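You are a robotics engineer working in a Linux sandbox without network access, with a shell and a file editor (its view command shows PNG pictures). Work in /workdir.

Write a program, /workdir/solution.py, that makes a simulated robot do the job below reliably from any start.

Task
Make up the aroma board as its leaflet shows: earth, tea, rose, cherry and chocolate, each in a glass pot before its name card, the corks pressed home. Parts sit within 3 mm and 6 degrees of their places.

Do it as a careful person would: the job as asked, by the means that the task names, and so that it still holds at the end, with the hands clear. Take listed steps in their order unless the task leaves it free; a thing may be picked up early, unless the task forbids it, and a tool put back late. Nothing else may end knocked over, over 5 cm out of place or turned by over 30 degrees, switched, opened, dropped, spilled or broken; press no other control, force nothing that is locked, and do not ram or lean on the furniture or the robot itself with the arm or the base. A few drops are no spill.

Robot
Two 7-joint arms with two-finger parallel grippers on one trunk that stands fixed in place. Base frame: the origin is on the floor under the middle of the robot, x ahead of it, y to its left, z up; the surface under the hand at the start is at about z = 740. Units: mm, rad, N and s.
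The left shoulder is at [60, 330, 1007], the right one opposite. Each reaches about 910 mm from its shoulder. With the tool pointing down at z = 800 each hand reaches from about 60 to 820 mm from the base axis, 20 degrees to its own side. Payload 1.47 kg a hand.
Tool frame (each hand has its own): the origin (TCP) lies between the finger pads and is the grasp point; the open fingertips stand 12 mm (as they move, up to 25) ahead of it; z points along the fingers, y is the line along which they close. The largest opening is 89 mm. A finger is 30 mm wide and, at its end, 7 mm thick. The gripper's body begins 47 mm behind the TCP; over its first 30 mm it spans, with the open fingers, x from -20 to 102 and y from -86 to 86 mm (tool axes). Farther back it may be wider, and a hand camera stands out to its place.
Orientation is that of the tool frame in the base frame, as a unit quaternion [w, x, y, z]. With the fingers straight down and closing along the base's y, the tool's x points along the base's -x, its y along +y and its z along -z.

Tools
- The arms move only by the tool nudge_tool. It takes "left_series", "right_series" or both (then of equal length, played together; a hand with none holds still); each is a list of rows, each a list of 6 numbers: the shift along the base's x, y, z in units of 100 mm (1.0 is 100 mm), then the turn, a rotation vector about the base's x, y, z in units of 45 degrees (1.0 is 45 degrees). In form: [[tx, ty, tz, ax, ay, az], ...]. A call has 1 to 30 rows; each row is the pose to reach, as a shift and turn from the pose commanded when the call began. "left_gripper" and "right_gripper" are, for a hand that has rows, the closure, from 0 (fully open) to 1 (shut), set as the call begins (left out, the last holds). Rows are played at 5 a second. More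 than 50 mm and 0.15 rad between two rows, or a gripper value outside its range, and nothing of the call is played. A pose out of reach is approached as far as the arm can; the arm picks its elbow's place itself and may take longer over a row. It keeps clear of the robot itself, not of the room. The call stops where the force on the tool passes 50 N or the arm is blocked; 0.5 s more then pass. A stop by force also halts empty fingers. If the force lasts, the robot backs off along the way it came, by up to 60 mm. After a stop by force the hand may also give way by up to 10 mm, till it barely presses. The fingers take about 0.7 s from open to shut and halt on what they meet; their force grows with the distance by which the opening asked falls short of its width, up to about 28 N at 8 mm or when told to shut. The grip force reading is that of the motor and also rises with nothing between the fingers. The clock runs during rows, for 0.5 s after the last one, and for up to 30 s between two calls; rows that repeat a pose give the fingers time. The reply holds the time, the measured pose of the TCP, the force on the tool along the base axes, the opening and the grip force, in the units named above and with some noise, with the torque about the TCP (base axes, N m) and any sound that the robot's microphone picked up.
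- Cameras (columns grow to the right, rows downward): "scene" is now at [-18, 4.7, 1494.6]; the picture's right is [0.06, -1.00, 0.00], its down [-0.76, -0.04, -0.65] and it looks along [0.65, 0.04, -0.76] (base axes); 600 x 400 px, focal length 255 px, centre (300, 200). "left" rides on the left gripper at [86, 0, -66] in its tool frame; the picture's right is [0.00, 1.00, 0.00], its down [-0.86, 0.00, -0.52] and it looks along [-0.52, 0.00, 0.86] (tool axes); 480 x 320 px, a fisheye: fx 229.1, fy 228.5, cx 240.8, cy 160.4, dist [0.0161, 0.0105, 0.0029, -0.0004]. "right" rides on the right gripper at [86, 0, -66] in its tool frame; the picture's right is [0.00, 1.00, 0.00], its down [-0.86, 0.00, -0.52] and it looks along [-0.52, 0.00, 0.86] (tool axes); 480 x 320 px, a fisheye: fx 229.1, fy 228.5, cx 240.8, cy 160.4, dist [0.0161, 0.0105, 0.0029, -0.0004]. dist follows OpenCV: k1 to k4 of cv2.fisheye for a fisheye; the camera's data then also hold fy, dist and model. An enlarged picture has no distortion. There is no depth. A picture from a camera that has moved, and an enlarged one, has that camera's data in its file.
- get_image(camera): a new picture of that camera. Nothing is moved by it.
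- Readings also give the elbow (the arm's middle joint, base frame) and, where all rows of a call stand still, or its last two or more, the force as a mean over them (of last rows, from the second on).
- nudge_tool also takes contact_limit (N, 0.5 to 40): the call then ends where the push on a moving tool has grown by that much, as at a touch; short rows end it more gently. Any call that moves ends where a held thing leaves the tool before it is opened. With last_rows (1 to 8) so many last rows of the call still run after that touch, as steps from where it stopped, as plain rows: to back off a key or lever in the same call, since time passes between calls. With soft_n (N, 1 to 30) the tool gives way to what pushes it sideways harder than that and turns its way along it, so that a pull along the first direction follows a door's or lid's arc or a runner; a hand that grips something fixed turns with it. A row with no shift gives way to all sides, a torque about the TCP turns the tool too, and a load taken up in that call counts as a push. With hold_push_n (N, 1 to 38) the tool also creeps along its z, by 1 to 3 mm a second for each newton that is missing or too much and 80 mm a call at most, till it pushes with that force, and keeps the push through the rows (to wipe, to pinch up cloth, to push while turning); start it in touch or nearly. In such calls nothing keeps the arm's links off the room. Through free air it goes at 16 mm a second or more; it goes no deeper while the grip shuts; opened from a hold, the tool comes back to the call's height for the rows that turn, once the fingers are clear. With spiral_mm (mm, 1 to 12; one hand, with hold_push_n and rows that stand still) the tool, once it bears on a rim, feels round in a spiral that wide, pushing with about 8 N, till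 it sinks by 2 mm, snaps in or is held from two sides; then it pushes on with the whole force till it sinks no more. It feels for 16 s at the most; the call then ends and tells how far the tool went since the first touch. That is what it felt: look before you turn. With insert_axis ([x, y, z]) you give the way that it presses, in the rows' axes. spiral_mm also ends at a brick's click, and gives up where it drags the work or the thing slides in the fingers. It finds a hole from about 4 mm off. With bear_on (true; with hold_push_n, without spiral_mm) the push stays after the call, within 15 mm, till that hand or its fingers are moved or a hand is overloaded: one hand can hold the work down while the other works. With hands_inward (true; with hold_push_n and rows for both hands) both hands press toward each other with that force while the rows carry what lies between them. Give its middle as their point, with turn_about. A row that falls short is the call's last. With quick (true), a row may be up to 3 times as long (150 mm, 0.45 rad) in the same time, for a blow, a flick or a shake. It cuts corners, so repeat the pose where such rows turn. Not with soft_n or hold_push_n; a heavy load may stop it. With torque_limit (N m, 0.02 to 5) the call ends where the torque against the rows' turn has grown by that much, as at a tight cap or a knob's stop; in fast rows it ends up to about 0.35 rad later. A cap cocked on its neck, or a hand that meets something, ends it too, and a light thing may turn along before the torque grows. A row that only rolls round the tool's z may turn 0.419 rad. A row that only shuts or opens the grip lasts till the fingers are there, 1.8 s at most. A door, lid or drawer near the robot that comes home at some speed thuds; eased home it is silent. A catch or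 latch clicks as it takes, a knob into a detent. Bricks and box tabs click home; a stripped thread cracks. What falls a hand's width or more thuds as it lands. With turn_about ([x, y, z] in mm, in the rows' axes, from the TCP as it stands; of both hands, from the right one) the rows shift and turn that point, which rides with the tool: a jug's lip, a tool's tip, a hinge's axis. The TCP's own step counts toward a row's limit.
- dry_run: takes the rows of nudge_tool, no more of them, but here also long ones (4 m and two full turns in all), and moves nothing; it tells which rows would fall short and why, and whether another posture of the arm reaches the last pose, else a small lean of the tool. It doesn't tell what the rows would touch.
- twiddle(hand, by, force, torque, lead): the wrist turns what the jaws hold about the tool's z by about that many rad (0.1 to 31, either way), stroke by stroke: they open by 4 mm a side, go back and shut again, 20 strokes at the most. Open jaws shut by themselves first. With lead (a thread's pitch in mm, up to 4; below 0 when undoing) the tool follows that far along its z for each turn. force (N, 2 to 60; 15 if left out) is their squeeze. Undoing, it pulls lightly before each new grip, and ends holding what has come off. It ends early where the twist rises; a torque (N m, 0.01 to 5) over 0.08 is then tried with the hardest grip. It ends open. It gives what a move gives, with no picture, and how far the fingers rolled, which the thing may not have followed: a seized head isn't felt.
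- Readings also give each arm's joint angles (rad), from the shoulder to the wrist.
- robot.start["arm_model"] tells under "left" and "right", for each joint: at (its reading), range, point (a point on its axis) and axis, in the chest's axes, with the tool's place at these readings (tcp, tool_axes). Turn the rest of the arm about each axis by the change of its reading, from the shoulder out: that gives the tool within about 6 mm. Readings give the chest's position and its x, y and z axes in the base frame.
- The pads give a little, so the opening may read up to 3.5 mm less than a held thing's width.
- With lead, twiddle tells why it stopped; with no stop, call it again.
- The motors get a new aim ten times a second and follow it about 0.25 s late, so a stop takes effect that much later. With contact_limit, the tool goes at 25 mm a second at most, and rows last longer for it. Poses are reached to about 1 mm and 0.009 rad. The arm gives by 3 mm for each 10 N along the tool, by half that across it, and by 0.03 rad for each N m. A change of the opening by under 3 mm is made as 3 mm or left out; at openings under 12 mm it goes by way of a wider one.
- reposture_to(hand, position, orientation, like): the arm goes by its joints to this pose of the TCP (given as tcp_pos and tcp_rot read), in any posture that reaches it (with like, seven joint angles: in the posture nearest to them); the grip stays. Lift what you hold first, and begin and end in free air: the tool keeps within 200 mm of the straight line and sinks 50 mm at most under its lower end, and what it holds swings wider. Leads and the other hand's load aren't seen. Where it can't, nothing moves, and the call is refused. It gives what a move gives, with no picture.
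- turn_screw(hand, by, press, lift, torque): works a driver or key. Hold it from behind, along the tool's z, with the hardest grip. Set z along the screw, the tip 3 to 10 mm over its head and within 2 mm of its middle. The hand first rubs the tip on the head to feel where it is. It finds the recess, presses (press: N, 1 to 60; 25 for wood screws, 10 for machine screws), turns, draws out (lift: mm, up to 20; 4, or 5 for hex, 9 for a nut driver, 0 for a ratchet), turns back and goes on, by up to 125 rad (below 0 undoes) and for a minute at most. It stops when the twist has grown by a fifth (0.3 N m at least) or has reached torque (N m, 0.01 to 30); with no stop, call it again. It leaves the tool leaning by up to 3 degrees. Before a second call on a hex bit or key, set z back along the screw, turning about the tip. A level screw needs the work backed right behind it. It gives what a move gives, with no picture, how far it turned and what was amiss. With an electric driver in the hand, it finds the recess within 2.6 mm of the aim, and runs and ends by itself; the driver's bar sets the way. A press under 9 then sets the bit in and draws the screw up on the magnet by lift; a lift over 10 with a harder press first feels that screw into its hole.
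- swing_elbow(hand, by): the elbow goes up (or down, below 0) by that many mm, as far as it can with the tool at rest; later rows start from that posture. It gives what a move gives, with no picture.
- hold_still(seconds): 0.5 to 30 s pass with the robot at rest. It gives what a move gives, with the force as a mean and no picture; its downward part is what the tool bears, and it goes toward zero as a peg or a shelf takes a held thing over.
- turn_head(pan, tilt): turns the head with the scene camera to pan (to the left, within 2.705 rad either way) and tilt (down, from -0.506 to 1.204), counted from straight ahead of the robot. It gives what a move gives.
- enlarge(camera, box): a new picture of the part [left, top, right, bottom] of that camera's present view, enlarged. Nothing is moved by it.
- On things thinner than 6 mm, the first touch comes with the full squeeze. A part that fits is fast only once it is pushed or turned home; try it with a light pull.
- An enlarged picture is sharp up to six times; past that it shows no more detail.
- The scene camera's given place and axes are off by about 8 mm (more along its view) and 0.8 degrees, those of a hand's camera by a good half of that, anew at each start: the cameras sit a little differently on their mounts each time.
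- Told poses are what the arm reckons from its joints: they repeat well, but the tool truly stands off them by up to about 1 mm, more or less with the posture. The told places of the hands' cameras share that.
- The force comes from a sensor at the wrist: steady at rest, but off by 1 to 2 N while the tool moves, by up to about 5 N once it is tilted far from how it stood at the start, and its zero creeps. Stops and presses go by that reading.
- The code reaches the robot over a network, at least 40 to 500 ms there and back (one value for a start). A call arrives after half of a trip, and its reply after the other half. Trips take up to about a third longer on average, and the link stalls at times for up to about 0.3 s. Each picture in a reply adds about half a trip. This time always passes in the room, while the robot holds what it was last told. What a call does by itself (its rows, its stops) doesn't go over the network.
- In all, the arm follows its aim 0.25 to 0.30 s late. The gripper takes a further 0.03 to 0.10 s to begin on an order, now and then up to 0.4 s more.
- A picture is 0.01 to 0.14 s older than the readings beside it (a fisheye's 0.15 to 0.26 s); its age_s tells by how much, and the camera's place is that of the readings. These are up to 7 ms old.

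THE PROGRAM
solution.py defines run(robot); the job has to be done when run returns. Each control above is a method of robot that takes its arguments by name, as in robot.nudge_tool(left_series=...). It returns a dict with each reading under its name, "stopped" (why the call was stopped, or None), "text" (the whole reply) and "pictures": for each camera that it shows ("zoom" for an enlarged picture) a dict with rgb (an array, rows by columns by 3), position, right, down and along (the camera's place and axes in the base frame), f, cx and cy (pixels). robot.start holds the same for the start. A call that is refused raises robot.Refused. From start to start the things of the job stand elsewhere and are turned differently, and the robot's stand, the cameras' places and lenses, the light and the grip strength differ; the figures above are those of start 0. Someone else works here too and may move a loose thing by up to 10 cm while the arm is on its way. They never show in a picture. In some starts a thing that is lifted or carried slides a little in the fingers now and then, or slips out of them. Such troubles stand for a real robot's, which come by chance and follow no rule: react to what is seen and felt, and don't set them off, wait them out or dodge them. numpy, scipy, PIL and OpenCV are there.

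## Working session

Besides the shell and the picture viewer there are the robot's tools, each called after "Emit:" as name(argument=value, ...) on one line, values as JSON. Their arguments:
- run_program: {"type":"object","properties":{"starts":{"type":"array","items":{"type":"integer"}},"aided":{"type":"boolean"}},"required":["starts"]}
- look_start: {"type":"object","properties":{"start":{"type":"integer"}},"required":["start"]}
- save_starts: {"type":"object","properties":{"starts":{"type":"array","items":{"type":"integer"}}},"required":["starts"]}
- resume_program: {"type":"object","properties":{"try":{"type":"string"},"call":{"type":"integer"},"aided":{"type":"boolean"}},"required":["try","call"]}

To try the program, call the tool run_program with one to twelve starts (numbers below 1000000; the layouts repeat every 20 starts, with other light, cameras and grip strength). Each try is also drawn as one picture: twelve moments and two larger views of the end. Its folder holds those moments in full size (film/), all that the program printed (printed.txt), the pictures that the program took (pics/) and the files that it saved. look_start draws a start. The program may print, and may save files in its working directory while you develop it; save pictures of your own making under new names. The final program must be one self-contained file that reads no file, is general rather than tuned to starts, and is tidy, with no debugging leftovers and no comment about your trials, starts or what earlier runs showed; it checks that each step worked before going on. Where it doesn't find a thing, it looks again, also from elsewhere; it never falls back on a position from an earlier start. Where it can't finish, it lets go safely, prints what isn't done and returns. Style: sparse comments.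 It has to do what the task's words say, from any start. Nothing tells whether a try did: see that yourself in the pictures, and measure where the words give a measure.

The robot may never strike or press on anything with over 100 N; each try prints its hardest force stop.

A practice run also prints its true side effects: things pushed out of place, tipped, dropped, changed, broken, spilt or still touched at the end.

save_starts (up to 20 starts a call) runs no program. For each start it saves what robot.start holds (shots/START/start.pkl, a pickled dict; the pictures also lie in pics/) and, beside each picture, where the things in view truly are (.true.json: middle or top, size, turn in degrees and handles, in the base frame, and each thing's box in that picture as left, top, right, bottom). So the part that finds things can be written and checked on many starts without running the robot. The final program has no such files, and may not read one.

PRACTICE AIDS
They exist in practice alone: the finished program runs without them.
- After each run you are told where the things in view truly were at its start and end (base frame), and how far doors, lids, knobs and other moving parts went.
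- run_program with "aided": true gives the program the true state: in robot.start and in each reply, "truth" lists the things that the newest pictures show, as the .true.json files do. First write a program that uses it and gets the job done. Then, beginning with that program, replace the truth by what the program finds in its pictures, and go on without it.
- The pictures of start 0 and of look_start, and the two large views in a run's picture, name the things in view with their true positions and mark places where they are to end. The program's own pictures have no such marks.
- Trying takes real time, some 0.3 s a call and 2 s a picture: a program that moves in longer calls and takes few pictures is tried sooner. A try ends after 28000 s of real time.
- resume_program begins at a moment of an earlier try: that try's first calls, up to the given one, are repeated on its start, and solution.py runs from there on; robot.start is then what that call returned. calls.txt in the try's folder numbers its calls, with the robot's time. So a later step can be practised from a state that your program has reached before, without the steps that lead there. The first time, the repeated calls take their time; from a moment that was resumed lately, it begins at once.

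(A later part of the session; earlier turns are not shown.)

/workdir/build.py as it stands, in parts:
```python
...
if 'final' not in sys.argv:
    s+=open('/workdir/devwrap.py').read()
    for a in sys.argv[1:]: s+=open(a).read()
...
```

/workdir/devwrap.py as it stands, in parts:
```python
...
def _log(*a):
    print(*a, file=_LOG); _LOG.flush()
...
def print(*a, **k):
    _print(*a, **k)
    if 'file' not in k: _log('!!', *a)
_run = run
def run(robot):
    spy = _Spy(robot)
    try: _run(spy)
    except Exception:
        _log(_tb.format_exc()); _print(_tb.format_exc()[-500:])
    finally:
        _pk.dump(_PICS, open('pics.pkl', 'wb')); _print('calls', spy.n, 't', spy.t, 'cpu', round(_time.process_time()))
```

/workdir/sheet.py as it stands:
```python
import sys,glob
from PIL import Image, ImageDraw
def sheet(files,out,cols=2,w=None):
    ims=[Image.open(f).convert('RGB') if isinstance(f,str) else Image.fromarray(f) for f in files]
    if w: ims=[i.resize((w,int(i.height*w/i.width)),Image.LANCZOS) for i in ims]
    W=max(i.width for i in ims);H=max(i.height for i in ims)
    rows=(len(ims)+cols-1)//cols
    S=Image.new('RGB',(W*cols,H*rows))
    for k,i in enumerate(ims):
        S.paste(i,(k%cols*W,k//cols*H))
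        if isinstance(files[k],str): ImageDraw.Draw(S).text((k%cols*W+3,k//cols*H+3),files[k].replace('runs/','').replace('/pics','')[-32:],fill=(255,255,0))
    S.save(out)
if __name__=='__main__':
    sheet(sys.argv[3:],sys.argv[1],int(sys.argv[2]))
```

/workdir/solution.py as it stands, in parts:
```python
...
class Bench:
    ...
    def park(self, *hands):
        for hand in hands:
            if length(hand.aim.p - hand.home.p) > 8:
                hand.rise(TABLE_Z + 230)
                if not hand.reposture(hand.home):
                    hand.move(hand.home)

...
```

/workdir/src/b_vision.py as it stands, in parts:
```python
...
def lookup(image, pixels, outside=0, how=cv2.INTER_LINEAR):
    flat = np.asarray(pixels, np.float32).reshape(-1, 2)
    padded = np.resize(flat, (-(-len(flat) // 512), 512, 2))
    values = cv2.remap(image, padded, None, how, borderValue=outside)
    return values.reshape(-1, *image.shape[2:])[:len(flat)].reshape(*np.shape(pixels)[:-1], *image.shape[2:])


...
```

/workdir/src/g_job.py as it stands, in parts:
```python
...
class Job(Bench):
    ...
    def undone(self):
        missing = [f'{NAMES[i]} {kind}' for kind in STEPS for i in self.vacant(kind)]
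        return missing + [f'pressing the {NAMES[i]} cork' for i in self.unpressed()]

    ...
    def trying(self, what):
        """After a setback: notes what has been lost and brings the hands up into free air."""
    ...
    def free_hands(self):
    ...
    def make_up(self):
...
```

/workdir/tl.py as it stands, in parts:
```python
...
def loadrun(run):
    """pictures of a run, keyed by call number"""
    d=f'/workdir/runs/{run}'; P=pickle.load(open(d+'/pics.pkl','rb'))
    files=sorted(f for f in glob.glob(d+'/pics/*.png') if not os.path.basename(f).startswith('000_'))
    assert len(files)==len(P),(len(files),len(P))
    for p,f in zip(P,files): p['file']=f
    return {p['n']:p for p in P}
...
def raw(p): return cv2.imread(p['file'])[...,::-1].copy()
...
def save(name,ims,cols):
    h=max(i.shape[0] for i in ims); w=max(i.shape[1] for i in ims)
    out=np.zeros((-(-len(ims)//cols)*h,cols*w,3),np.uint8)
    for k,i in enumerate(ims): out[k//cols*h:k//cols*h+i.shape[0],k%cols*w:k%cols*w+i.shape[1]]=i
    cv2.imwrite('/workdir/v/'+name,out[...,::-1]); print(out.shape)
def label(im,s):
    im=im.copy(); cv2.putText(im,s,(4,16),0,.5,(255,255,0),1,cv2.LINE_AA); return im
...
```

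```bash
cd /workdir; python - <<'E'
import re
p='src/b_vision.py'; s=open(p).read()
s=s.replace("padded = np.resize(flat, (-(-len(flat) // 512), 512, 2))","padded = np.resize(flat, (len(flat) // 512 + 1, 512, 2))")
open(p,'w').write(s)
p='src/g_job.py'; s=open(p).read()
a=s.index("def run(robot):")
s=s[:a]+'''def run(robot):
    job = Job(robot)
    try:
        job.make_up()
    except Exception as error:
        print(f'Giving up: {error!r}')
    job.free_hands()
    with job.trying('clearing the hands'):
        job.park(*job.hands)
    print('Not done: ' + ', '.join(job.undone()) if job.undone() else 'The aroma board is made up.')
'''
open(p,'w').write(s)
p='devwrap.py'; s=open(p).read()
s=s.replace("""    if 'file' not in k: _log('!!', *a)""","""    if 'file' not in k: _log('!!', *a)
    e = _sys.exc_info()[1]
    if e is not None and not isinstance(e, Setback): _log(_tb.format_exc())""")
open(p,'w').write(s)
E
python build.py; python -c "
import solution as s, numpy as np
print(s.lookup(np.zeros((5,5,3),np.float32), np.zeros((0,2))).shape)"; cat tl.py; cat lg.py; cat tr2.py
```

```text
1828 lines
(0, 3)
import pickle,json,glob,os,sys,time
for _f in sorted(glob.glob('/workdir/src/*.py')): exec(compile(open(_f).read(),_f,'exec'),globals())
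from sheet import sheet
np.set_printoptions(precision=2,suppress=True,linewidth=200)
def draw(v,things,z=2,crop=None,raw=None,col=(0,255,255)):
    im=cv2.resize(np.clip(v.rgb if raw is None else raw,0,255).astype(np.uint8),None,fx=z,fy=z,interpolation=cv2.INTER_CUBIC)
    for t in things:
        P=outline(t,v.eye)[0]
        for p in v.project(P): cv2.circle(im,tuple(int(k) for k in np.clip(((p+.5)*z-.5)*8,-9e4,9e4)),7,col,-1,cv2.LINE_AA,3)
        if crop is None: cv2.putText(im,f'{t.kind[:2]} {t.name[:4]} {t.support:.2f}',tuple(int(k) for k in np.clip(v.project(P).min(0)*z,-999,9999)),0,.4,(255,255,255),1,cv2.LINE_AA)
    if crop is not None:
        u=v.project(outline(things[0],v.eye)[0])*z; c=(u.min(0)+u.max(0))/2; r=(u.max(0)-u.min(0)).max()*crop/2
        im=cv2.resize(cv2.getRectSubPix(im,(int(2*r),int(2*r)),(float(c[0]),float(c[1]))),(440,440),interpolation=cv2.INTER_AREA)
    return im
def loadlog(s,run='010'): return pickle.load(open(f'/workdir/runs/{run}_start{s}/log.pkl','rb'))
STARTS=(1,2,3,4,5,7,8,9,16,17)

def loadrun(run):
    """pictures of a run, keyed by call number"""
    d=f'/workdir/runs/{run}'; P=pickle.load(open(d+'/pics.pkl','rb'))
    files=sorted(f for f in glob.glob(d+'/pics/*.png') if not os.path.basename(f).startswith('000_'))
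    assert len(files)==len(P),(len(files),len(P))
    for p,f in zip(P,files): p['file']=f
    return {p['n']:p for p in P}
def viewof(p,mount=None):
    pic=dict(p['pic'],rgb=cv2.imread(p['file'])[...,::-1].copy())
    st=p['state']
    return View(pic,(st['head'] if p['cam']=='scene' else st['hands'][p['cam']]['mount']) if mount is None else mount)
def raw(p): return cv2.imread(p['file'])[...,::-1].copy()
def unpack(d): return d and Thing(d['kind'],Pose(d['p'],d['R']),d['name'],d['scale'],quality=d['quality'],sunk=d.get('sunk',0),close=d.get('close',False),likeness=d.get('likeness'))
def toolof(p): h=p['state']['hands'][p['cam']]; return Pose(h['p'],h['R'])
def heldof(p):
    l=unpack(p['state']['hands'][p['cam']]['load'])
    return l and replace(l,pose=toolof(p)@l.pose)
def siteof(p): return Site(unpack(p['state']['mat']),unpack(p['state']['board']),tuple(Pose(*h) for h in p['state'].get('holders',[])))
def save(name,ims,cols):
    h=max(i.shape[0] for i in ims); w=max(i.shape[1] for i in ims)
    out=np.zeros((-(-len(ims)//cols)*h,cols*w,3),np.uint8)
    for k,i in enumerate(ims): out[k//cols*h:k//cols*h+i.shape[0],k%cols*w:k%cols*w+i.shape[1]]=i
    cv2.imwrite('/workdir/v/'+name,out[...,::-1]); print(out.shape)
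def label(im,s):
    im=im.copy(); cv2.putText(im,s,(4,16),0,.5,(255,255,0),1,cv2.LINE_AA); return im
def truthof(p,key,near):
    c=[x for x in p['truth'] or [] if isinstance(x,dict) and key in x['name']]
    x=min(c,key=lambda x:length(np.array(x['centre'])-near),default=None)
    return x if x and length(np.array(x['centre'])-near)<25 else None
def ring(im,v,pose,r,z,k,col,off=(0,0)):
    for q in v.project(pose.out(circle(r,z,90)[0])): cv2.circle(im,tuple(int(a) for a in ((q+.5-off)*k-.5)*8),6,col,-1,cv2.LINE_AA,3)
class Rb: pass
def jobof(p,start=0):
    rb=Rb(); rb.start=pickle.load(open(f'/workdir/shots/{start}/start.pkl','rb')); j=Job(rb); st=p['state']
    j.site=siteof(p); j.loose=[unpack(t) for t in st['loose']]; j.done=set(st['done']); j.head_mount=st['head']; j.upset=set(st.get('upset',()))
    for h in j.hands:
        d=st['hands'][h.side]; h.pose=h.aim=Pose(d['p'],d['R']); h.mount=d['mount']; h.opening=d['opening']; h.load=unpack(d['load']); h.squeeze=17
    h=[h for h in j.hands if h.side==p['cam']]
    return j,(h[0] if h else None)
def handview(p,h):
    v=viewof(p)
    for side in (-1,1): v.hide(h.pose.out(finger(h.opening+2*bool(h.load),side)*[1.15,1,1]+Z))
    return v
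KEY={'pot':'glass pot','cork':'cork','card':'name card'}
import sys,re
run,a,b=sys.argv[1],int(sys.argv[2]),int(sys.argv[3])
n=0
for l in open(f'/workdir/runs/{run}/log.txt'):
    m=re.match(r'#(\d+)',l)
    if m: n=int(m[1])
    if a<=n<=b:
        l=l.rstrip()
        l=re.sub(r'<run|<<module>|<place','',l).replace(', ',',').replace(' nudge ',' ').replace('the force on the tool changed by as much as was asked','TOUCH')
        l=re.sub(r'; the commanded.*','',l)
        if 'q' not in sys.argv[4:]: l=re.sub(r' q\[.*?\]','',l)
        l=re.sub(r"\{'camera': ?'(\w+)',?(.*?)\}",r'\1',l)
        if 's' in sys.argv[4:] and l.startswith('#') and 'stopped' not in l and 'REFUSED' not in l and ' dry' not in l: continue
        print((f'[{n}]' if 's' in sys.argv[4:] and not l.startswith('#') else '')+l[:230])
import pickle,sys,numpy as np
# true moves of things that are not held and not at a seat
for run in sys.argv[1:]:
    P=pickle.load(open(f'/workdir/runs/{run}/pics.pkl','rb')); last={}; print('==',run)
    for p in P:
        st=p['state']
        for t in p['truth'] or []:
            if not isinstance(t,dict): continue
            k=t['name']; c=np.array(t['centre'],float); L=last.setdefault(k,[])
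            if any(h['load'] and np.linalg.norm(h['p']-c)<75 for h in st['hands'].values()): continue
            if not any(np.linalg.norm(c-o)<3 and abs(t['tilt']-ti)<5 for o,ti in L):
                L.append((c,t['tilt']))
                seat=('card' in k and abs(c[0]-665)<5 and abs(c[2]-802)<2) or ('card' not in k and abs(c[0]-611)<9 and c[2]>770 and (t['tilt']<3 or not ('pot' in k or 'cork' in k)))
                if p['n']>8 and not seat: print(' ',p['n'],p['who'][:24],k,c.tolist(),'tilt',t['tilt'],'yaw',t['yaw'])
```

Emit:
run_program(starts=[17,10,5,11,2,6], aided=true)

```text
start 17: the program ran to its end; ended at 1811 s after 1158 calls; force stops 0; side effects: none; picture: runs/014_start17/film.png
truly, at the start (base frame, mm): small glass pot middle [435.0, 55.0, 763.0], turned -91.0 degrees; earth clod middle [446.0, 154.0, 752.0], turned -149.0 degrees; earth name card middle [756.0, 0.0, 790.0], turned -90.0 degrees; small glass pot middle [727.0, 244.0, 776.0], turned -4.0 degrees; pressed tea ball middle [459.0, -8.0, 750.0], turned -33.0 degrees; tea name card middle [756.0, -160.0, 790.0], turned -90.0 degrees; small glass pot middle [592.0, 266.0, 776.0], turned -36.0 degrees; dried rose bud middle [439.0, -210.0, 753.0], turned 93.0 degrees; rose name card middle [756.0, 160.0, 790.0], turned -90.0 degrees; small glass pot middle [510.0, 349.0, 776.0], turned -89.0 degrees; cherry middle [481.0, -186.0, 761.0], turned -86.0 degrees; cherry name card middle [756.0, -80.0, 790.0], turned -90.0 degrees; small glass pot middle [752.0, 342.0, 776.0], turned 145.0 degrees; chocolate praline middle [541.0, -39.0, 759.0], turned 18.0 degrees; chocolate name card middle [756.0, 80.0, 790.0], turned -90.0 degrees; wide cork stopper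 middle [455.0, -67.0, 752.0], turned -103.0 degrees
truly, at the end (base frame, mm): small glass pot middle [435.0, 55.0, 763.0], turned -91.0 degrees; earth clod middle [616.0, 141.0, 779.0], turned -125.0 degrees; earth name card middle [665.0, 145.0, 802.0], turned -90.0 degrees; small glass pot middle [611.0, 73.0, 788.0], turned -19.0 degrees; pressed tea ball middle [607.0, 77.0, 777.0], turned -60.0 degrees; tea name card middle [666.0, 73.0, 802.0], turned -90.0 degrees; small glass pot middle [611.0, 145.0, 788.0], turned -51.0 degrees; dried rose bud middle [614.0, -7.0, 782.0], turned 83.0 degrees; rose name card middle [666.0, 0.0, 802.0], turned -90.0 degrees; small glass pot middle [611.0, -72.0, 788.0], turned -104.0 degrees; cherry middle [616.0, -77.0, 779.0], turned -124.0 degrees; cherry name card middle [664.0, -71.0, 802.0], turned -90.0 degrees; small glass pot middle [611.0, 0.0, 788.0], turned 129.0 degrees; chocolate praline middle [541.0, -39.0, 759.0], turned 18.0 degrees; chocolate name card middle [666.0, -144.0, 802.0], turned -90.0 degrees; wide cork stopper middle [611.0, 145.0, 816.0], turned -115.0 degrees
chocolate pot: the pot is not between the fingers
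chocolate pot: the pot is not between the fingers
chocolate pot: the pot is not between the fingers
chocolate pot: the pot is not between the fingers
chocolate pot: the pot is not between the fingers
chocolate pot: the pot is not between the fingers
chocolate pot: the pot has moved
chocolate pot: the pot is not between the fingers
chocolate pot: the pot has moved
chocolate pot: the pot is not between the fingers
chocolate pot: the pot is not between the fingers
chocolate pot: the pot is not between the fingers
chocolate pot: the pot has moved
chocolate pot: the pot is not between the fingers
chocolate pot: the pot has moved
chocolate pot: the pot is not between the fingers
chocolate pot: the pot is not between the fingers
chocolate pot: the pot has moved
chocolate pot: the pot is not between the fingers
chocolate pot: the pot is not between the fingers
chocolate pot: the pot has moved
chocolate pot: the pot is not between the fingers
chocolate pot: the pot is not between the fingers
chocolate pot: the pot is not between the fingers
chocolate pot: the pot is not between the fingers
chocolate pot: the pot is not between the fingers
chocolate pot: the pot is not between the fingers
chocolate pot: the pot has moved
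Not done: chocolate pot, chocolate aroma, chocolate cork
calls 1158 t 1811.3 cpu 199

start 10: the program ran to its end; ended at 1061 s after 687 calls; force stops 0; side effects: none; picture: runs/014_start10/film.png
truly, at the start (base frame, mm): small glass pot middle [516.0, 142.0, 776.0], turned -9.0 degrees; earth clod middle [508.0, -218.0, 761.0], turned 8.0 degrees; earth name card middle [756.0, 0.0, 790.0], turned -90.0 degrees; small glass pot middle [603.0, 403.0, 771.0], turned 54.0 degrees; pressed tea ball middle [447.0, 107.0, 750.0], turned 31.0 degrees; tea name card middle [756.0, -160.0, 790.0], turned -90.0 degrees; small glass pot middle [487.0, 364.0, 776.0], turned 173.0 degrees; dried rose bud middle [431.0, -5.0, 753.0], turned 89.0 degrees; rose name card middle [756.0, 160.0, 790.0], turned -90.0 degrees; small glass pot middle [734.0, 352.0, 776.0], turned -78.0 degrees; cherry middle [504.0, -170.0, 761.0], turned 100.0 degrees; cherry name card middle [756.0, -80.0, 790.0], turned -90.0 degrees; small glass pot middle [755.0, 232.0, 776.0], turned -119.0 degrees; chocolate praline middle [485.0, -3.0, 759.0], turned -127.0 degrees; chocolate name card middle [756.0, 80.0, 790.0], turned -90.0 degrees; wide cork stopper middle [503.0, -372.0, 762.0], turned 109.0 degrees
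truly, at the end (base frame, mm): small glass pot middle [611.0, -71.0, 788.0], turned -38.0 degrees; earth clod middle [611.0, 144.0, 778.0], turned 34.0 degrees; earth name card middle [667.0, 144.0, 802.0], turned -90.0 degrees; small glass pot middle [611.0, -143.0, 788.0], turned 25.0 degrees; pressed tea ball middle [609.0, 73.0, 777.0], turned 25.0 degrees; tea name card middle [666.0, 72.0, 802.0], turned -90.0 degrees; small glass pot middle [611.0, 1.0, 788.0], turned 158.0 degrees; dried rose bud middle [613.0, 1.0, 780.0], turned 98.0 degrees; rose name card middle [664.0, 0.0, 802.0], turned -90.0 degrees; small glass pot middle [611.0, 144.0, 788.0], turned -93.0 degrees; cherry middle [612.0, -76.0, 778.0], turned 98.0 degrees; cherry name card middle [666.0, -71.0, 802.0], turned -90.0 degrees; small glass pot middle [611.0, 73.0, 788.0], turned -133.0 degrees; chocolate praline middle [609.0, -137.0, 776.0], turned -136.0 degrees; chocolate name card middle [666.0, -144.0, 802.0], turned -90.0 degrees; wide cork stopper middle [611.0, -143.0, 816.0], turned 109.0 degrees
tea aroma: the aroma is not between the fingers
The aroma board is made up.
calls 687 t 1060.9 cpu 74

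start 5: the program ran to its end; ended at 1347 s after 755 calls; force stops 0; side effects: none; picture: runs/014_start5/film.png
truly, at the start (base frame, mm): small glass pot middle [450.0, 262.0, 766.0], turned -13.0 degrees; earth clod middle [501.0, -94.0, 761.0], turned 136.0 degrees; earth name card middle [756.0, 0.0, 790.0], turned -90.0 degrees; small glass pot middle [490.0, 367.0, 776.0], turned 92.0 degrees; pressed tea ball middle [444.0, -110.0, 750.0], turned 7.0 degrees; tea name card middle [756.0, -160.0, 790.0], turned -90.0 degrees; small glass pot middle [613.0, 270.0, 776.0], turned 100.0 degrees; dried rose bud middle [483.0, 135.0, 763.0], turned 156.0 degrees; rose name card middle [756.0, 160.0, 790.0], turned -90.0 degrees; small glass pot middle [671.0, 384.0, 776.0], turned 157.0 degrees; cherry middle [515.0, 192.0, 761.0], turned -30.0 degrees; cherry name card middle [756.0, -80.0, 790.0], turned -90.0 degrees; small glass pot middle [764.0, 288.0, 776.0], turned 20.0 degrees; chocolate praline middle [455.0, -38.0, 749.0], turned -154.0 degrees; chocolate name card middle [756.0, 80.0, 790.0], turned -90.0 degrees; wide cork stopper middle [470.0, -232.0, 759.0], turned 83.0 degrees
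truly, at the end (base frame, mm): small glass pot middle [611.0, -143.0, 788.0], turned -42.0 degrees; earth clod middle [610.0, 143.0, 778.0], turned 125.0 degrees; earth name card middle [664.0, 144.0, 802.0], turned -90.0 degrees; small glass pot middle [612.0, 0.0, 788.0], turned 77.0 degrees; pressed tea ball middle [611.0, 69.0, 777.0], turned 19.0 degrees; tea name card middle [666.0, 72.0, 802.0], turned -90.0 degrees; small glass pot middle [611.0, 144.0, 788.0], turned 86.0 degrees; dried rose bud middle [614.0, -1.0, 780.0], turned 169.0 degrees; rose name card middle [666.0, 0.0, 802.0], turned -90.0 degrees; small glass pot middle [611.0, 73.0, 788.0], turned 137.0 degrees; cherry middle [608.0, -69.0, 778.0], turned -71.0 degrees; cherry name card middle [666.0, -71.0, 802.0], turned -90.0 degrees; small glass pot middle [611.0, -71.0, 788.0], turned -3.0 degrees; chocolate praline middle [611.0, -142.0, 776.0], turned -130.0 degrees; chocolate name card middle [666.0, -143.0, 802.0], turned -90.0 degrees; wide cork stopper middle [611.0, 144.0, 816.0], turned 63.0 degrees
cherry pot: the pot has slipped out
cherry cork: the cork has slipped out
The aroma board is made up.
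calls 755 t 1346.7 cpu 89

start 11: the program ran to its end; ended at 1786 s after 1064 calls; force stops 0; side effects: aroma chocolate on the floor; picture: runs/014_start11/film.png
truly, at the start (base frame, mm): small glass pot middle [454.0, 256.0, 770.0], turned -156.0 degrees; earth clod middle [538.0, -190.0, 761.0], turned 132.0 degrees; earth name card middle [756.0, 0.0, 790.0], turned -90.0 degrees; small glass pot middle [487.0, 357.0, 776.0], turned 66.0 degrees; pressed tea ball middle [574.0, 277.0, 760.0], turned -122.0 degrees; tea name card middle [756.0, -160.0, 790.0], turned -90.0 degrees; small glass pot middle [574.0, 356.0, 776.0], turned 96.0 degrees; dried rose bud middle [461.0, -230.0, 753.0], turned 94.0 degrees; rose name card middle [756.0, 160.0, 790.0], turned -90.0 degrees; small glass pot middle [661.0, 384.0, 776.0], turned -180.0 degrees; cherry middle [460.0, 52.0, 751.0], turned -18.0 degrees; cherry name card middle [756.0, -80.0, 790.0], turned -90.0 degrees; small glass pot middle [746.0, 298.0, 776.0], turned -154.0 degrees; chocolate praline middle [458.0, 155.0, 749.0], turned -37.0 degrees; chocolate name card middle [756.0, 80.0, 790.0], turned -90.0 degrees; wide cork stopper middle [485.0, -295.0, 762.0], turned 127.0 degrees
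truly, at the end (base frame, mm): small glass pot middle [375.0, 302.0, 763.0], turned -122.0 degrees; earth clod middle [612.0, 146.0, 778.0], turned 120.0 degrees; earth name card middle [665.0, 145.0, 802.0], turned -90.0 degrees; small glass pot middle [611.0, 1.0, 788.0], turned 51.0 degrees; pressed tea ball middle [611.0, 74.0, 777.0], turned -133.0 degrees; tea name card middle [665.0, 73.0, 802.0], turned -90.0 degrees; small glass pot middle [611.0, 73.0, 788.0], turned 85.0 degrees; dried rose bud middle [614.0, 1.0, 780.0], turned 88.0 degrees; rose name card middle [665.0, 0.0, 802.0], turned -90.0 degrees; small glass pot middle [611.0, 144.0, 788.0], turned 165.0 degrees; cherry middle [614.0, -66.0, 778.0], turned 3.0 degrees; cherry name card middle [666.0, -71.0, 802.0], turned -90.0 degrees; small glass pot middle [611.0, -71.0, 788.0], turned -168.0 degrees; chocolate praline middle [183.0, -1307.0, 11.0], turned -82.0 degrees; chocolate name card middle [666.0, -143.0, 802.0], turned -90.0 degrees; wide cork stopper middle [611.0, -71.0, 816.0], turned 141.0 degrees
chocolate pot: the pot has moved
chocolate pot: the pot has slipped out
chocolate pot: the pot isn't where it was
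chocolate pot: the pot isn't where it was
chocolate aroma: the seat for the aroma is not where it was
chocolate aroma: the seat for the aroma is not where it was
chocolate aroma: the seat for the aroma is not where it was
chocolate aroma: the seat for the aroma is not where it was
chocolate aroma: the seat for the aroma is not where it was
chocolate aroma: the seat for the aroma is not where it was
chocolate aroma: the seat for the aroma is not where it was
chocolate aroma: the seat for the aroma is not where it was
chocolate aroma: the seat for the aroma is not where it was
chocolate aroma: the seat for the aroma is not where it was
chocolate aroma: the seat for the aroma is not where it was
chocolate aroma: the seat for the aroma is not where it was
chocolate aroma: the seat for the aroma is not where it was
chocolate aroma: the aroma has slipped out
chocolate aroma: none is within reach
chocolate aroma: none is within reach
Not done: chocolate aroma, chocolate cork
calls 1064 t 1785.5 cpu 211

start 2: the program ran to its end; ended at 1011 s after 761 calls; force stops 0; side effects: none; picture: runs/014_start2/film.png
truly, at the start (base frame, mm): small glass pot middle [519.0, 191.0, 776.0], turned -144.0 degrees; earth clod middle [484.0, -7.0, 761.0], turned -129.0 degrees; earth name card middle [756.0, 0.0, 790.0], turned -90.0 degrees; small glass pot middle [491.0, 336.0, 776.0], turned 62.0 degrees; pressed tea ball middle [452.0, 202.0, 750.0], turned 140.0 degrees; tea name card middle [756.0, -160.0, 790.0], turned -90.0 degrees; small glass pot middle [665.0, 262.0, 776.0], turned -116.0 degrees; dried rose bud middle [542.0, -162.0, 763.0], turned 127.0 degrees; rose name card middle [756.0, 160.0, 790.0], turned -90.0 degrees; small glass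 pot middle [748.0, 405.0, 771.0], turned 122.0 degrees; cherry middle [512.0, -106.0, 761.0], turned 40.0 degrees; cherry name card middle [756.0, -80.0, 790.0], turned -90.0 degrees; small glass pot middle [612.0, 340.0, 776.0], turned -65.0 degrees; chocolate praline middle [466.0, -209.0, 749.0], turned -75.0 degrees; chocolate name card middle [756.0, 80.0, 790.0], turned -90.0 degrees; wide cork stopper middle [436.0, -130.0, 752.0], turned 144.0 degrees
truly, at the end (base frame, mm): small glass pot middle [611.0, -71.0, 788.0], turned -174.0 degrees; earth clod middle [609.0, 146.0, 778.0], turned -107.0 degrees; earth name card middle [665.0, 144.0, 802.0], turned -90.0 degrees; small glass pot middle [610.0, 1.0, 788.0], turned 61.0 degrees; pressed tea ball middle [609.0, 72.0, 777.0], turned 141.0 degrees; tea name card middle [666.0, 73.0, 802.0], turned -90.0 degrees; small glass pot middle [610.0, 73.0, 788.0], turned -131.0 degrees; dried rose bud middle [611.0, 3.0, 780.0], turned 114.0 degrees; rose name card middle [665.0, 1.0, 802.0], turned -90.0 degrees; small glass pot middle [611.0, -144.0, 788.0], turned 79.0 degrees; cherry middle [609.0, -70.0, 778.0], turned 10.0 degrees; cherry name card middle [666.0, -72.0, 802.0], turned -90.0 degrees; small glass pot middle [610.0, 145.0, 788.0], turned -79.0 degrees; chocolate praline middle [611.0, -148.0, 779.0], turned -26.0 degrees; chocolate name card middle [666.0, -144.0, 802.0], turned -90.0 degrees; wide cork stopper middle [610.0, 145.0, 816.0], turned 175.0 degrees
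cherry aroma: the aroma has moved
cherry aroma: the seat for the aroma is not where it was
The aroma board is made up.
calls 761 t 1010.8 cpu 83

start 6: the program ran to its end; ended at 963 s after 663 calls; force stops 0; side effects: none; picture: runs/014_start6/film.png
truly, at the start (base frame, mm): small glass pot middle [518.0, 145.0, 776.0], turned 52.0 degrees; earth clod middle [456.0, -142.0, 751.0], turned 139.0 degrees; earth name card middle [756.0, 50.0, 790.0], turned -90.0 degrees; small glass pot middle [643.0, 358.0, 776.0], turned -110.0 degrees; pressed tea ball middle [435.0, 166.0, 750.0], turned -150.0 degrees; tea name card middle [756.0, -110.0, 790.0], turned -90.0 degrees; small glass pot middle [629.0, 279.0, 776.0], turned -22.0 degrees; dried rose bud middle [523.0, 53.0, 763.0], turned -167.0 degrees; rose name card middle [756.0, 210.0, 790.0], turned -90.0 degrees; small glass pot middle [520.0, 455.0, 771.0], turned -168.0 degrees; cherry middle [461.0, 6.0, 751.0], turned -109.0 degrees; cherry name card middle [756.0, -30.0, 790.0], turned -90.0 degrees; small glass pot middle [758.0, 284.0, 776.0], turned 105.0 degrees; chocolate praline middle [466.0, -238.0, 749.0], turned -71.0 degrees; chocolate name card middle [756.0, 130.0, 790.0], turned -90.0 degrees; wide cork stopper middle [579.0, -194.0, 762.0], turned 25.0 degrees
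truly, at the end (base frame, mm): small glass pot middle [611.0, -21.0, 788.0], turned 36.0 degrees; earth clod middle [611.0, 193.0, 778.0], turned 152.0 degrees; earth name card middle [666.0, 194.0, 802.0], turned -90.0 degrees; small glass pot middle [611.0, 194.0, 788.0], turned -110.0 degrees; pressed tea ball middle [610.0, 122.0, 777.0], turned -158.0 degrees; tea name card middle [666.0, 123.0, 802.0], turned -90.0 degrees; small glass pot middle [611.0, 123.0, 788.0], turned -23.0 degrees; dried rose bud middle [611.0, 51.0, 780.0], turned -164.0 degrees; rose name card middle [666.0, 50.0, 802.0], turned -90.0 degrees; small glass pot middle [610.0, -94.0, 788.0], turned 131.0 degrees; cherry middle [610.0, -18.0, 778.0], turned 152.0 degrees; cherry name card middle [665.0, -22.0, 802.0], turned -90.0 degrees; small glass pot middle [610.0, 51.0, 788.0], turned 86.0 degrees; chocolate praline middle [614.0, -96.0, 779.0], turned -152.0 degrees; chocolate name card middle [665.0, -94.0, 802.0], turned -90.0 degrees; wide cork stopper middle [611.0, 194.0, 816.0], turned 76.0 degrees
The aroma board is made up.
calls 663 t 963.0 cpu 73
```

```bash
cd /workdir; grep -n "==== pot 4" runs/014_start17/log.txt | head -3; python lg.py 014_start17 0 2000 | awk '/==== pot 4/{c++} c>=1 && c<=2' | cut -c1-210 | head -70
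```

```text
370:  * choose ==== pot 4 none
388:  * choose ==== pot 4 none
393:  * choose ==== pot 4 none
  * choose ==== pot 4 none
#313 t504.2 l rise<park<survey [610.2,-71.8,970.6] e[-0.3,0.1,0.6] F[0.1,0.5,-0.8] w54.4/0.1
#314 t506.0 l repos reposture<park<survey<search [518.6,521.3,1060.5] e[-1.4,1.3,0.5] F[0.3,1.3,-0.4] w54.4/0.2
#315 pic scene head_view<survey<search
#316 pic scene head_view<survey<search
#317 pic scene head_view<survey<search
  * survey
      pot@[432.4,55.8,762.9] rot[-126.1,2.3,126.3] s1.00 q0.73
      aroma:earth@[445.2,155.7,751.5] rot[0.0,0.0,0.0] s1.00 q0.88 k1.07
      aroma:rose@[437.1,-208.3,751.5] rot[0.0,0.0,0.0] s0.94 q0.87 k1.06
      aroma:tea@[454.6,-6.0,751.6] rot[0.0,0.0,0.0] s1.00 q0.84 k1.12
      aroma:cherry@[479.8,-184.4,761.4] rot[0.0,0.0,0.0] s1.00 q0.83 k0.96
      aroma:chocolate@[533.4,-36.5,761.4] rot[0.0,0.0,0.0] s0.97 q0.61 k1.00
      cork@[602.4,-257.9,761.8] rot[0.0,0.0,0.0] s0.86 q0.97
      cork@[705.7,-280.7,761.5] rot[0.0,0.0,0.0] s0.90 q0.96
      cork@[453.5,-65.3,751.9] rot[0.0,0.0,0.0] s0.97 q0.91
      cork@[585.2,-399.0,755.5] rot[16.2,15.5,-91.4] s0.94 q0.79
      cork@[684.2,-396.4,755.4] rot[17.6,17.1,-90.2] s0.97 q0.76
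  * choose ==== pot 4 none
#319 t516.1 l move<travel<view_of<scan [377.3,40.3,906.9] e[0.0,-0.6,0.2] F[0.2,0.4,0.1] w89.0/0.0
#320 pic left look<view_of<scan<search
  * scan [432.3,55.7,763.0]
      pot@[432.4,55.8,762.9] rot[-126.1,2.3,126.3] s1.00 q0.73
```

```bash
cd /workdir; python lg.py 014_start11 0 2000 s | awk '/==== pot 4/{c++} c>=1' | grep -v "^\[[0-9]*\]      \(card\|aroma\|cork\)" | cut -c1-200 | head -90; python tr2.py 014_start11
```

```text
[301]  * choose ==== pot 4 pot@[449.4,254.4,765.4] rot[0.0,0.0,0.0] s0.75 q0.82 right cost0.4 aside=False
[306]  * spot pot@[448.2,256.3,765.9] rot[0.0,0.0,0.0] s0.96 q1.07 TRUE d[-5.8,0.3,-4.1] tilt14 yaw-156.0
[309]!! chocolate pot: the pot has moved
[310]  * choose ==== pot 4 pot@[448.2,256.3,765.9] rot[0.0,0.0,0.0] s0.96 q1.07 right cost0.5 aside=False
[313]  * spot pot@[416.8,305.3,766.4] rot[0.0,0.0,0.0] s1.00 q1.06 TRUE d[-1.2,0.3,0.4] tilt0 yaw-111.0
[316]  * confirm pot@[417.4,304.5,765.3] rot[0.0,0.0,0.0] s1.00 q1.06 TRUE d[-0.6,-0.5,-0.7] tilt0 yaw-111.0
[320]  * fetch cost0.7 width46.0 head45 aside=False L25 load pot@[-10.1,-0.0,23.3] rot[-175.7,0.0,-39.0] s1.00 q1.06
#323 t544.8 r move<travel<approach<insert [439.7,233.5,844.7] e[-118.7,376.7,-1.4] F[0.4,-0.3,-1.2] w42.3/0.1 stopped in row 5 (right hand): the held thing left the tool
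[323]!! chocolate pot: the pot has slipped out
[329]  * scan [440.4,234.0,749.2]
[332]  * scan [440.4,234.0,749.2]
[335]  * scan [440.4,234.0,749.2]
[340]  * survey
[340]      pot@[752.4,-123.4,778.7] rot[-0.2,25.7,1.0] s0.74 q0.60
[340]  * choose ==== pot 4 pot@[752.4,-123.4,778.7] rot[-0.2,25.7,1.0] s0.74 q0.60 right cost2.6 aside=False
[343]!! chocolate pot: the pot isn't where it was
[346]  * scan [752.4,-123.4,759.2]
[349]  * scan [752.4,-123.4,759.2]
[352]  * scan [752.4,-123.4,759.2]
[357]  * survey
[357]      pot@[561.2,-132.7,801.3] rot[11.2,91.3,-10.9] s0.90 q0.53
[357]  * choose ==== pot 4 none
[360]  * survey
[360]      pot@[558.7,-132.1,804.6] rot[11.1,95.1,-10.0] s0.96 q0.58
[360]  * choose ==== pot 4 none
[363]  * scan [561.2,-132.7,801.3]
[363]      pot@[558.7,-132.1,804.6] rot[11.1,95.1,-10.0] s0.96 q0.58
[363]  * choose ==== pot 4 none
[366]  * scan [733.2,-89.7,760.2]
[366]      pot@[558.7,-132.1,804.6] rot[11.1,95.1,-10.0] s0.96 q0.58
[366]  * choose ==== pot 4 none
[369]  * scan [453.2,-90.4,760.2]
[369]      pot@[578.5,-134.8,801.8] rot[0.0,0.0,0.0] s0.68 q0.50
[369]  * choose ==== pot 4 pot@[578.5,-134.8,801.8] rot[0.0,0.0,0.0] s0.68 q0.50 right cost0.1 aside=False
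[372]!! chocolate pot: the pot isn't where it was
[375]  * scan [578.5,-134.8,786.7]
[378]  * scan [578.5,-134.8,786.7]
[381]  * scan [578.5,-134.8,786.7]
[384]  * seen_seated pot:chocolate@[608.6,-144.0,786.5] rot[0.0,-0.2,0.2] s0.81 q0.00 off[-2.5,-1.0,-0.1]
[389]  * survey
[392]  * survey
[392]  * choose ==== aroma 0 aroma:earth@[536.0,-191.9,760.7] rot[0.0,0.0,0.0] s0.91 q0.78 k0.99 left cost2.0 aside=False
[395]  * spot aroma:earth@[540.5,-189.0,760.7] rot[0.0,0.0,0.0] s0.94 q0.79 k1.00 TRUE d[2.5,1.0,-0.3] tilt0 yaw132.0
[398]  * confirm aroma:earth@[538.6,-189.5,760.7] rot[0.0,0.0,0.0] s0.94 q0.79 k1.08 TRUE d[0.6,0.5,-0.3] tilt0 yaw132.0
[402]  * fetch cost1.4 width24.1 head-15 aside=False L10 load aroma:earth@[-3.5,-0.0,20.8] rot[179.3,-0.0,15.7] s0.94 q0.79 k1.08
[406]  * find_seat [611.5,144.3,776.7] board@[610.6,1.0,776.7] rot[-0.0,-0.0,0.2] s0.89 q0.00
[415]  * seen_seated aroma:earth@[612.5,146.5,776.8] rot[-0.0,-0.0,0.2] s1.00 q0.00 k1.06 off[2.3,1.5,0.1] TRUE d[0.5,0.5,-1.2] tilt0 yaw120.0
[415]  * choose ==== aroma 1 aroma:tea@[574.5,278.2,760.7] rot[0.0,0.0,0.0] s0.81 q0.73 k1.01 left cost0.5 aside=False
[418]  * spot aroma:tea@[575.5,278.7,760.7] rot[0.0,0.0,0.0] s0.94 q0.90 k1.01 TRUE d[1.5,1.7,0.7] tilt0 yaw-122.0
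[421]  * confirm aroma:tea@[575.1,278.3,760.7] rot[0.0,0.0,0.0] s0.94 q0.90 k1.02 TRUE d[1.1,1.3,0.7] tilt0 yaw-122.0
[425]  * fetch cost0.2 width24.2 head0 aside=False L0 load aroma:tea@[0.6,0.0,18.4] rot[180.0,0.0,0.0] s0.94 q0.90 k1.02
[430]  * find_seat [611.5,73.0,776.7] board@[610.6,1.0,776.7] rot[-0.0,-0.0,0.2] s0.89 q0.00
[439]  * seen_seated aroma:tea@[610.7,74.2,776.8] rot[-0.0,-0.0,0.2] s1.00 q0.00 k1.08 off[0.3,1.2,0.1] TRUE d[0.7,0.2,-0.2] tilt0 yaw-133.0
[439]  * choose ==== aroma 2 aroma:rose@[460.9,-231.1,750.6] rot[0.0,0.0,0.0] s1.00 q0.88 k0.95 left cost3.9 aside=False
[442]  * spot aroma:rose@[461.5,-229.0,750.7] rot[0.0,0.0,0.0] s1.00 q0.94 k0.99 TRUE d[0.5,1.0,-2.3] tilt0 yaw94.0
[445]  * confirm aroma:rose@[461.7,-229.2,750.7] rot[0.0,0.0,0.0] s1.00 q0.94 k1.00 TRUE d[0.7,0.8,-2.3] tilt0 yaw94.0
[450]  * fetch cost3.9 width24.2 head-15 aside=False L30 load aroma:rose@[-6.2,0.0,20.9] rot[173.9,0.0,46.6] s1.00 q0.94 k1.00
[454]  * find_seat [610.9,0.7,776.7] board@[610.6,1.0,776.7] rot[-0.0,-0.0,0.2] s0.89 q0.00
[463]  * seen_seated aroma:rose@[613.4,0.4,776.7] rot[-0.0,-0.0,0.2] s1.00 q0.00 k1.00 off[2.7,-0.6,0.0] TRUE d[0.4,0.4,-3.3] tilt0 yaw88.0
[463]  * choose ==== aroma 3 aroma:cherry@[459.0,53.0,750.6] rot[0.0,0.0,0.0] s1.00 q0.86 k0.95 right cost2.1 aside=False
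[468]  * spot aroma:cherry@[459.9,51.9,750.6] rot[0.0,0.0,0.0] s1.00 q0.96 k0.94 TRUE d[-0.1,-0.1,-0.4] tilt0 yaw-18.0
[471]  * confirm aroma:cherry@[459.3,51.7,750.7] rot[0.0,0.0,0.0] s1.00 q0.96 k0.95 TRUE d[-0.7,-0.3,-0.3] tilt0 yaw-18.0
[476]  * fetch cost2.2 width23.0 head0 aside=False L20 load aroma:cherry@[-6.2,0.0,21.5] rot[177.3,0.0,31.3] s1.00 q0.96 k0.95
[480]  * find_seat [610.1,-72.0,776.7] board@[610.6,1.0,776.7] rot[-0.0,-0.0,0.2] s0.89 q0.00
[489]  * seen_seated aroma:cherry@[613.2,-66.9,776.6] rot[-0.0,-0.0,0.2] s1.00 q0.00 k0.98 off[2.3,4.1,-0.0] TRUE d[-0.8,0.1,-1.4] tilt180 yaw3.0
[489]  * choose ==== aroma 4 aroma:chocolate@[457.5,153.5,750.7] rot[0.0,0.0,0.0] s0.94 q0.75 k1.07 right cost1.3 aside=False
[492]  * spot aroma:chocolate@[457.5,155.1,750.7] rot[0.0,0.0,0.0] s1.00 q0.61 k0.99 TRUE d[-0.5,0.1,1.7] tilt0 yaw-37.0
[495]  * confirm aroma:chocolate@[457.4,154.6,750.7] rot[0.0,0.0,0.0] s1.00 q0.61 k1.02 TRUE d[-0.6,-0.4,1.7] tilt0 yaw-37.0
[501]  * fetch cost1.4 width25.4 head0 aside=False L0 load aroma:chocolate@[-0.2,0.0,19.2] rot[180.0,0.0,0.0] s1.00 q0.61 k1.02
[505]  * find_seat None
[510]  * survey
[510]!! chocolate aroma: the seat for the aroma is not where it was
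[513]  * find_seat None
[518]  * survey
[518]!! chocolate aroma: the seat for the aroma is not where it was
#522 t876.0 r feel<set_down<put_away [520.7,-119.8,779.8] e[0.4,0.2,14.0] F[0.3,-0.1,-0.1] w20.9/17.0 stopped in row 8 (right hand): TOUCH
[525]  * choose ==== aroma 4 aroma:chocolate@[520.5,-119.9,760.6] rot[0.0,0.0,0.0] s1.00 q0.61 k1.02 right cost0.2 aside=False
[528]  * spot aroma:chocolate@[519.9,-122.0,760.6] rot[0.0,0.0,0.0] s0.88 q0.56 k0.96 TRUE d[-2.1,-3.0,1.6] tilt0 yaw-21.0
[531]  * confirm aroma:chocolate@[520.1,-120.3,760.7] rot[0.0,0.0,0.0] s0.88 q0.56 k0.95 TRUE d[-1.9,-1.3,1.7] tilt0 yaw-21.0
[536]  * fetch cost0.4 width22.2 head-15 aside=False L0 load aroma:chocolate@[-0.1,0.0,19.0] rot[180.0,0.0,0.0] s0.88 q0.56 k0.95
[540]  * find_seat None
[545]  * survey
[545]!! chocolate aroma: the seat for the aroma is not where it was
[548]  * find_seat None
[553]  * survey
[553]!! chocolate aroma: the seat for the aroma is not where it was
#557 t941.5 r feel<set_down<put_away [520.6,-119.8,779.8] e[0.5,0.1,14.9] F[0.3,0.3,-0.3] w20.9/15.6 stopped in row 9 (right hand): TOUCH
[560]  * choose ==== aroma 4 aroma:chocolate@[520.5,-119.8,760.8] rot[0.0,0.0,0.0] s0.88 q0.56 k0.95 right cost0.4 aside=False
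[563]  * spot aroma:chocolate@[519.1,-120.2,760.6] rot[0.0,0.0,0.0] s0.94 q0.55 k0.95 TRUE d[-2.9,-1.2,1.6] tilt0 yaw13.0
[566]  * confirm aroma:chocolate@[519.0,-120.3,760.7] rot[0.0,0.0,0.0] s0.94 q0.55 k0.95 TRUE d[-3.0,-1.3,1.7] tilt0 yaw13.0
== 014_start11
  309 look<confirm<fetch small glass pot [418.0, 305.0, 766.0] tilt 0 yaw -111.0
  329 look<view_of<scan<look_f small glass pot [375.0, 302.0, 763.0] tilt 90 yaw -122.0
  528 look<view_of<spot<fetch chocolate praline [522.0, -119.0, 759.0] tilt 0 yaw -21.0
  660 look<view_of<spot<fetch chocolate praline [517.0, -120.0, 759.0] tilt 0 yaw 5.0
  914 look<view_of<scan<look_f chocolate praline [183.0, -1307.0, 11.0] tilt 94 yaw -82.0
```

```bash
cd /workdir; python lg.py 014_start17 318 400 | grep -v "^      \(card\|aroma\|cork\)" | cut -c1-200 | head -70
```

```text
#319 t516.1 l move<travel<view_of<scan [377.3,40.3,906.9] e[0.0,-0.6,0.2] F[0.2,0.4,0.1] w89.0/0.0
#320 pic left look<view_of<scan<search
  * scan [432.3,55.7,763.0]
      pot@[432.4,55.8,762.9] rot[-126.1,2.3,126.3] s1.00 q0.73
  * choose ==== pot 4 none
#321 t519.0 l rise<park<travel<view_of [376.8,40.7,970.3] e[-0.5,0.0,0.3] F[0.1,0.5,-0.3] w89.0/0.0
#322 t521.3 l repos reposture<park<travel<view_of<scan [519.3,520.8,1059.8] e[-0.7,0.8,-0.2] F[0.1,0.6,0.0] w89.0/0.0
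#324 t525.2 r move<travel<view_of<scan [639.9,-86.0,949.9] e[0.9,1.2,-0.4] F[-0.2,0.5,0.7] w89.0/0.0
#325 pic right look<view_of<scan<search
  * scan [732.2,-87.2,759.9]
      pot@[432.4,55.8,762.9] rot[-126.1,2.3,126.3] s1.00 q0.73
  * choose ==== pot 4 none
#327 t529.3 r move<travel<view_of<scan [395.7,-71.9,963.1] e[0.2,0.5,-0.5] F[-0.5,0.7,0.9] w89.0/0.0
#328 pic right look<view_of<scan<search
  * scan [452.2,-87.6,759.9]
      pot@[432.4,55.8,762.9] rot[-126.1,2.3,126.3] s1.00 q0.73
  * choose ==== pot 4 none
#330 t533.3 r move<travel<view_of<scan [441.7,-298.0,963.2] e[0.1,0.2,-0.4] F[-0.7,1.0,0.8] w89.0/0.0
#331 pic right look<view_of<scan<search
  * scan [492.5,-327.5,759.9]
      pot@[432.4,55.8,762.9] rot[-126.1,2.3,126.3] s1.00 q0.73
  * choose ==== pot 4 none
#333 t537.9 r move<travel<view_of<scan [648.7,-327.4,950.4] e[-0.6,-0.2,0.1] F[-0.1,0.9,0.6] w89.0/0.0
#334 pic right look<view_of<scan<search
  * scan [742.5,-327.2,759.9]
      pot@[432.4,55.8,762.9] rot[-126.1,2.3,126.3] s1.00 q0.73
  * choose ==== pot 4 none
#335 t540.4 r rise<park<travel<view_of [648.4,-327.9,970.8] e[-0.7,-0.6,0.8] F[-0.3,0.6,0.1] w89.0/0.1
#336 t542.5 r repos reposture<park<travel<view_of<scan [519.6,-520.2,1060.6] e[-0.4,-0.2,0.6] F[-0.3,0.4,0.6] w89.0/0.0
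#338 t546.4 l move<travel<view_of<scan [638.6,92.3,950.1] e[-0.1,-0.5,-0.2] F[-0.1,0.6,-0.7] w89.0/0.0
#339 pic left look<view_of<scan<search
  * scan [732.0,92.8,759.9]
      pot@[432.4,55.8,762.9] rot[-126.1,2.3,126.3] s1.00 q0.73
  * choose ==== pot 4 none
#341 t550.5 l move<travel<view_of<scan [395.1,77.5,963.1] e[-0.1,0.3,-0.5] F[0.2,0.5,-0.9] w89.0/0.0
#342 pic left look<view_of<scan<search
  * scan [452.0,92.4,759.9]
      pot@[432.4,55.8,762.9] rot[-126.1,2.3,126.3] s1.00 q0.73
  * choose ==== pot 4 none
#343 t553.1 l rise<park<travel<view_of [395.1,77.6,970.6] e[-0.1,0.3,0.6] F[0.0,0.5,-0.1] w89.0/0.0
#344 t556.3 l repos reposture<park<travel<view_of<scan [519.8,518.8,1060.0] e[-0.2,-1.2,0.0] F[0.4,0.5,-0.2] w89.0/0.1
#346 t560.4 r move<travel<view_of<scan [272.2,-97.0,963.7] e[-0.7,-0.1,0.1] F[0.4,0.8,0.0] w89.0/0.1
#347 pic right look<view_of<scan<search
  * scan [302.3,-147.8,759.9]
      pot@[432.4,55.8,762.9] rot[-126.1,2.3,126.3] s1.00 q0.73
  * choose ==== pot 4 none
#349 t566.0 r move<travel<view_of<scan [529.3,-517.7,950.6] e[-0.2,-0.3,0.3] F[-0.3,0.5,1.0] w89.0/0.1
#350 pic right look<view_of<scan<search
  * scan [622.8,-517.4,759.9]
      pot@[432.4,55.8,762.9] rot[-126.1,2.3,126.3] s1.00 q0.73
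  * choose ==== pot 4 none
#351 t568.5 r rise<park<travel<view_of [529.5,-517.4,970.6] e[0.1,0.1,0.6] F[-0.4,0.4,0.8] w89.0/0.0
#352 t570.6 r repos reposture<park<travel<view_of<scan [519.9,-519.9,1060.5] e[-0.1,0.1,0.5] F[0.3,0.8,0.2] w89.0/0.1
#354 t575.5 l move<travel<view_of<scan [273.2,101.6,963.8] e[0.7,0.3,0.2] F[0.2,0.6,-0.6] w89.0/0.1
#355 pic left look<view_of<scan<search
  * scan [301.9,152.2,759.9]
      pot@[432.4,55.8,762.9] rot[-126.1,2.3,126.3] s1.00 q0.73
  * choose ==== pot 4 none
#356 t578.3 l rise<park<travel<view_of [272.9,101.9,970.3] e[0.1,0.5,0.3] F[-0.3,0.3,-0.6] w89.0/0.2
#357 t582.0 l repos reposture<park<travel<view_of<scan [520.3,518.9,1060.2] e[0.3,-1.1,0.2] F[-0.1,1.0,-0.4] w89.0/0.1
#359 t585.1 r move<travel<view_of<scan [301.4,-563.9,950.7] e[-0.6,0.4,0.4] F[-0.4,0.6,0.6] w89.0/0.0
#360 pic right look<view_of<scan<search
  * scan [382.8,-517.7,759.9]
      pot@[432.4,55.8,762.9] rot[-126.1,2.3,126.3] s1.00 q0.73
  * choose ==== pot 4 none
#361 t587.6 r rise<park<travel<view_of [301.4,-564.2,970.5] e[-0.4,-0.1,0.5] F[-0.6,0.9,0.9] w89.0/0.1
#362 t590.5 r repos reposture<park<travel<view_of<scan [520.0,-520.1,1060.1] e[0.0,-0.1,0.1] F[-0.2,0.8,0.4] w89.0/0.1
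#364 t593.8 l move<travel<view_of<scan [469.6,332.6,970.9] e[0.4,0.1,0.2] F[0.0,0.5,-0.2] w89.0/0.0
#365 pic left look<view_of<scan<search
  * scan [491.7,332.5,759.9]
```

```bash
cd /workdir; cat > x1.py <<'E'
from tl import *
P=loadrun('014_start11')
ims=[]
for n in (329,332,335,384):
    ims.append(label(raw(P[n]),str(n)))
for n in (338,340):
    ims.append(label(raw(P[n]),str(n)))
print([i.shape for i in ims])
save('a.png',ims,3)
E
python x1.py
```

```text
[(480, 480, 3), (480, 480, 3), (480, 480, 3), (480, 480, 3), (480, 480, 3), (480, 480, 3)]
(960, 1440, 3)
```

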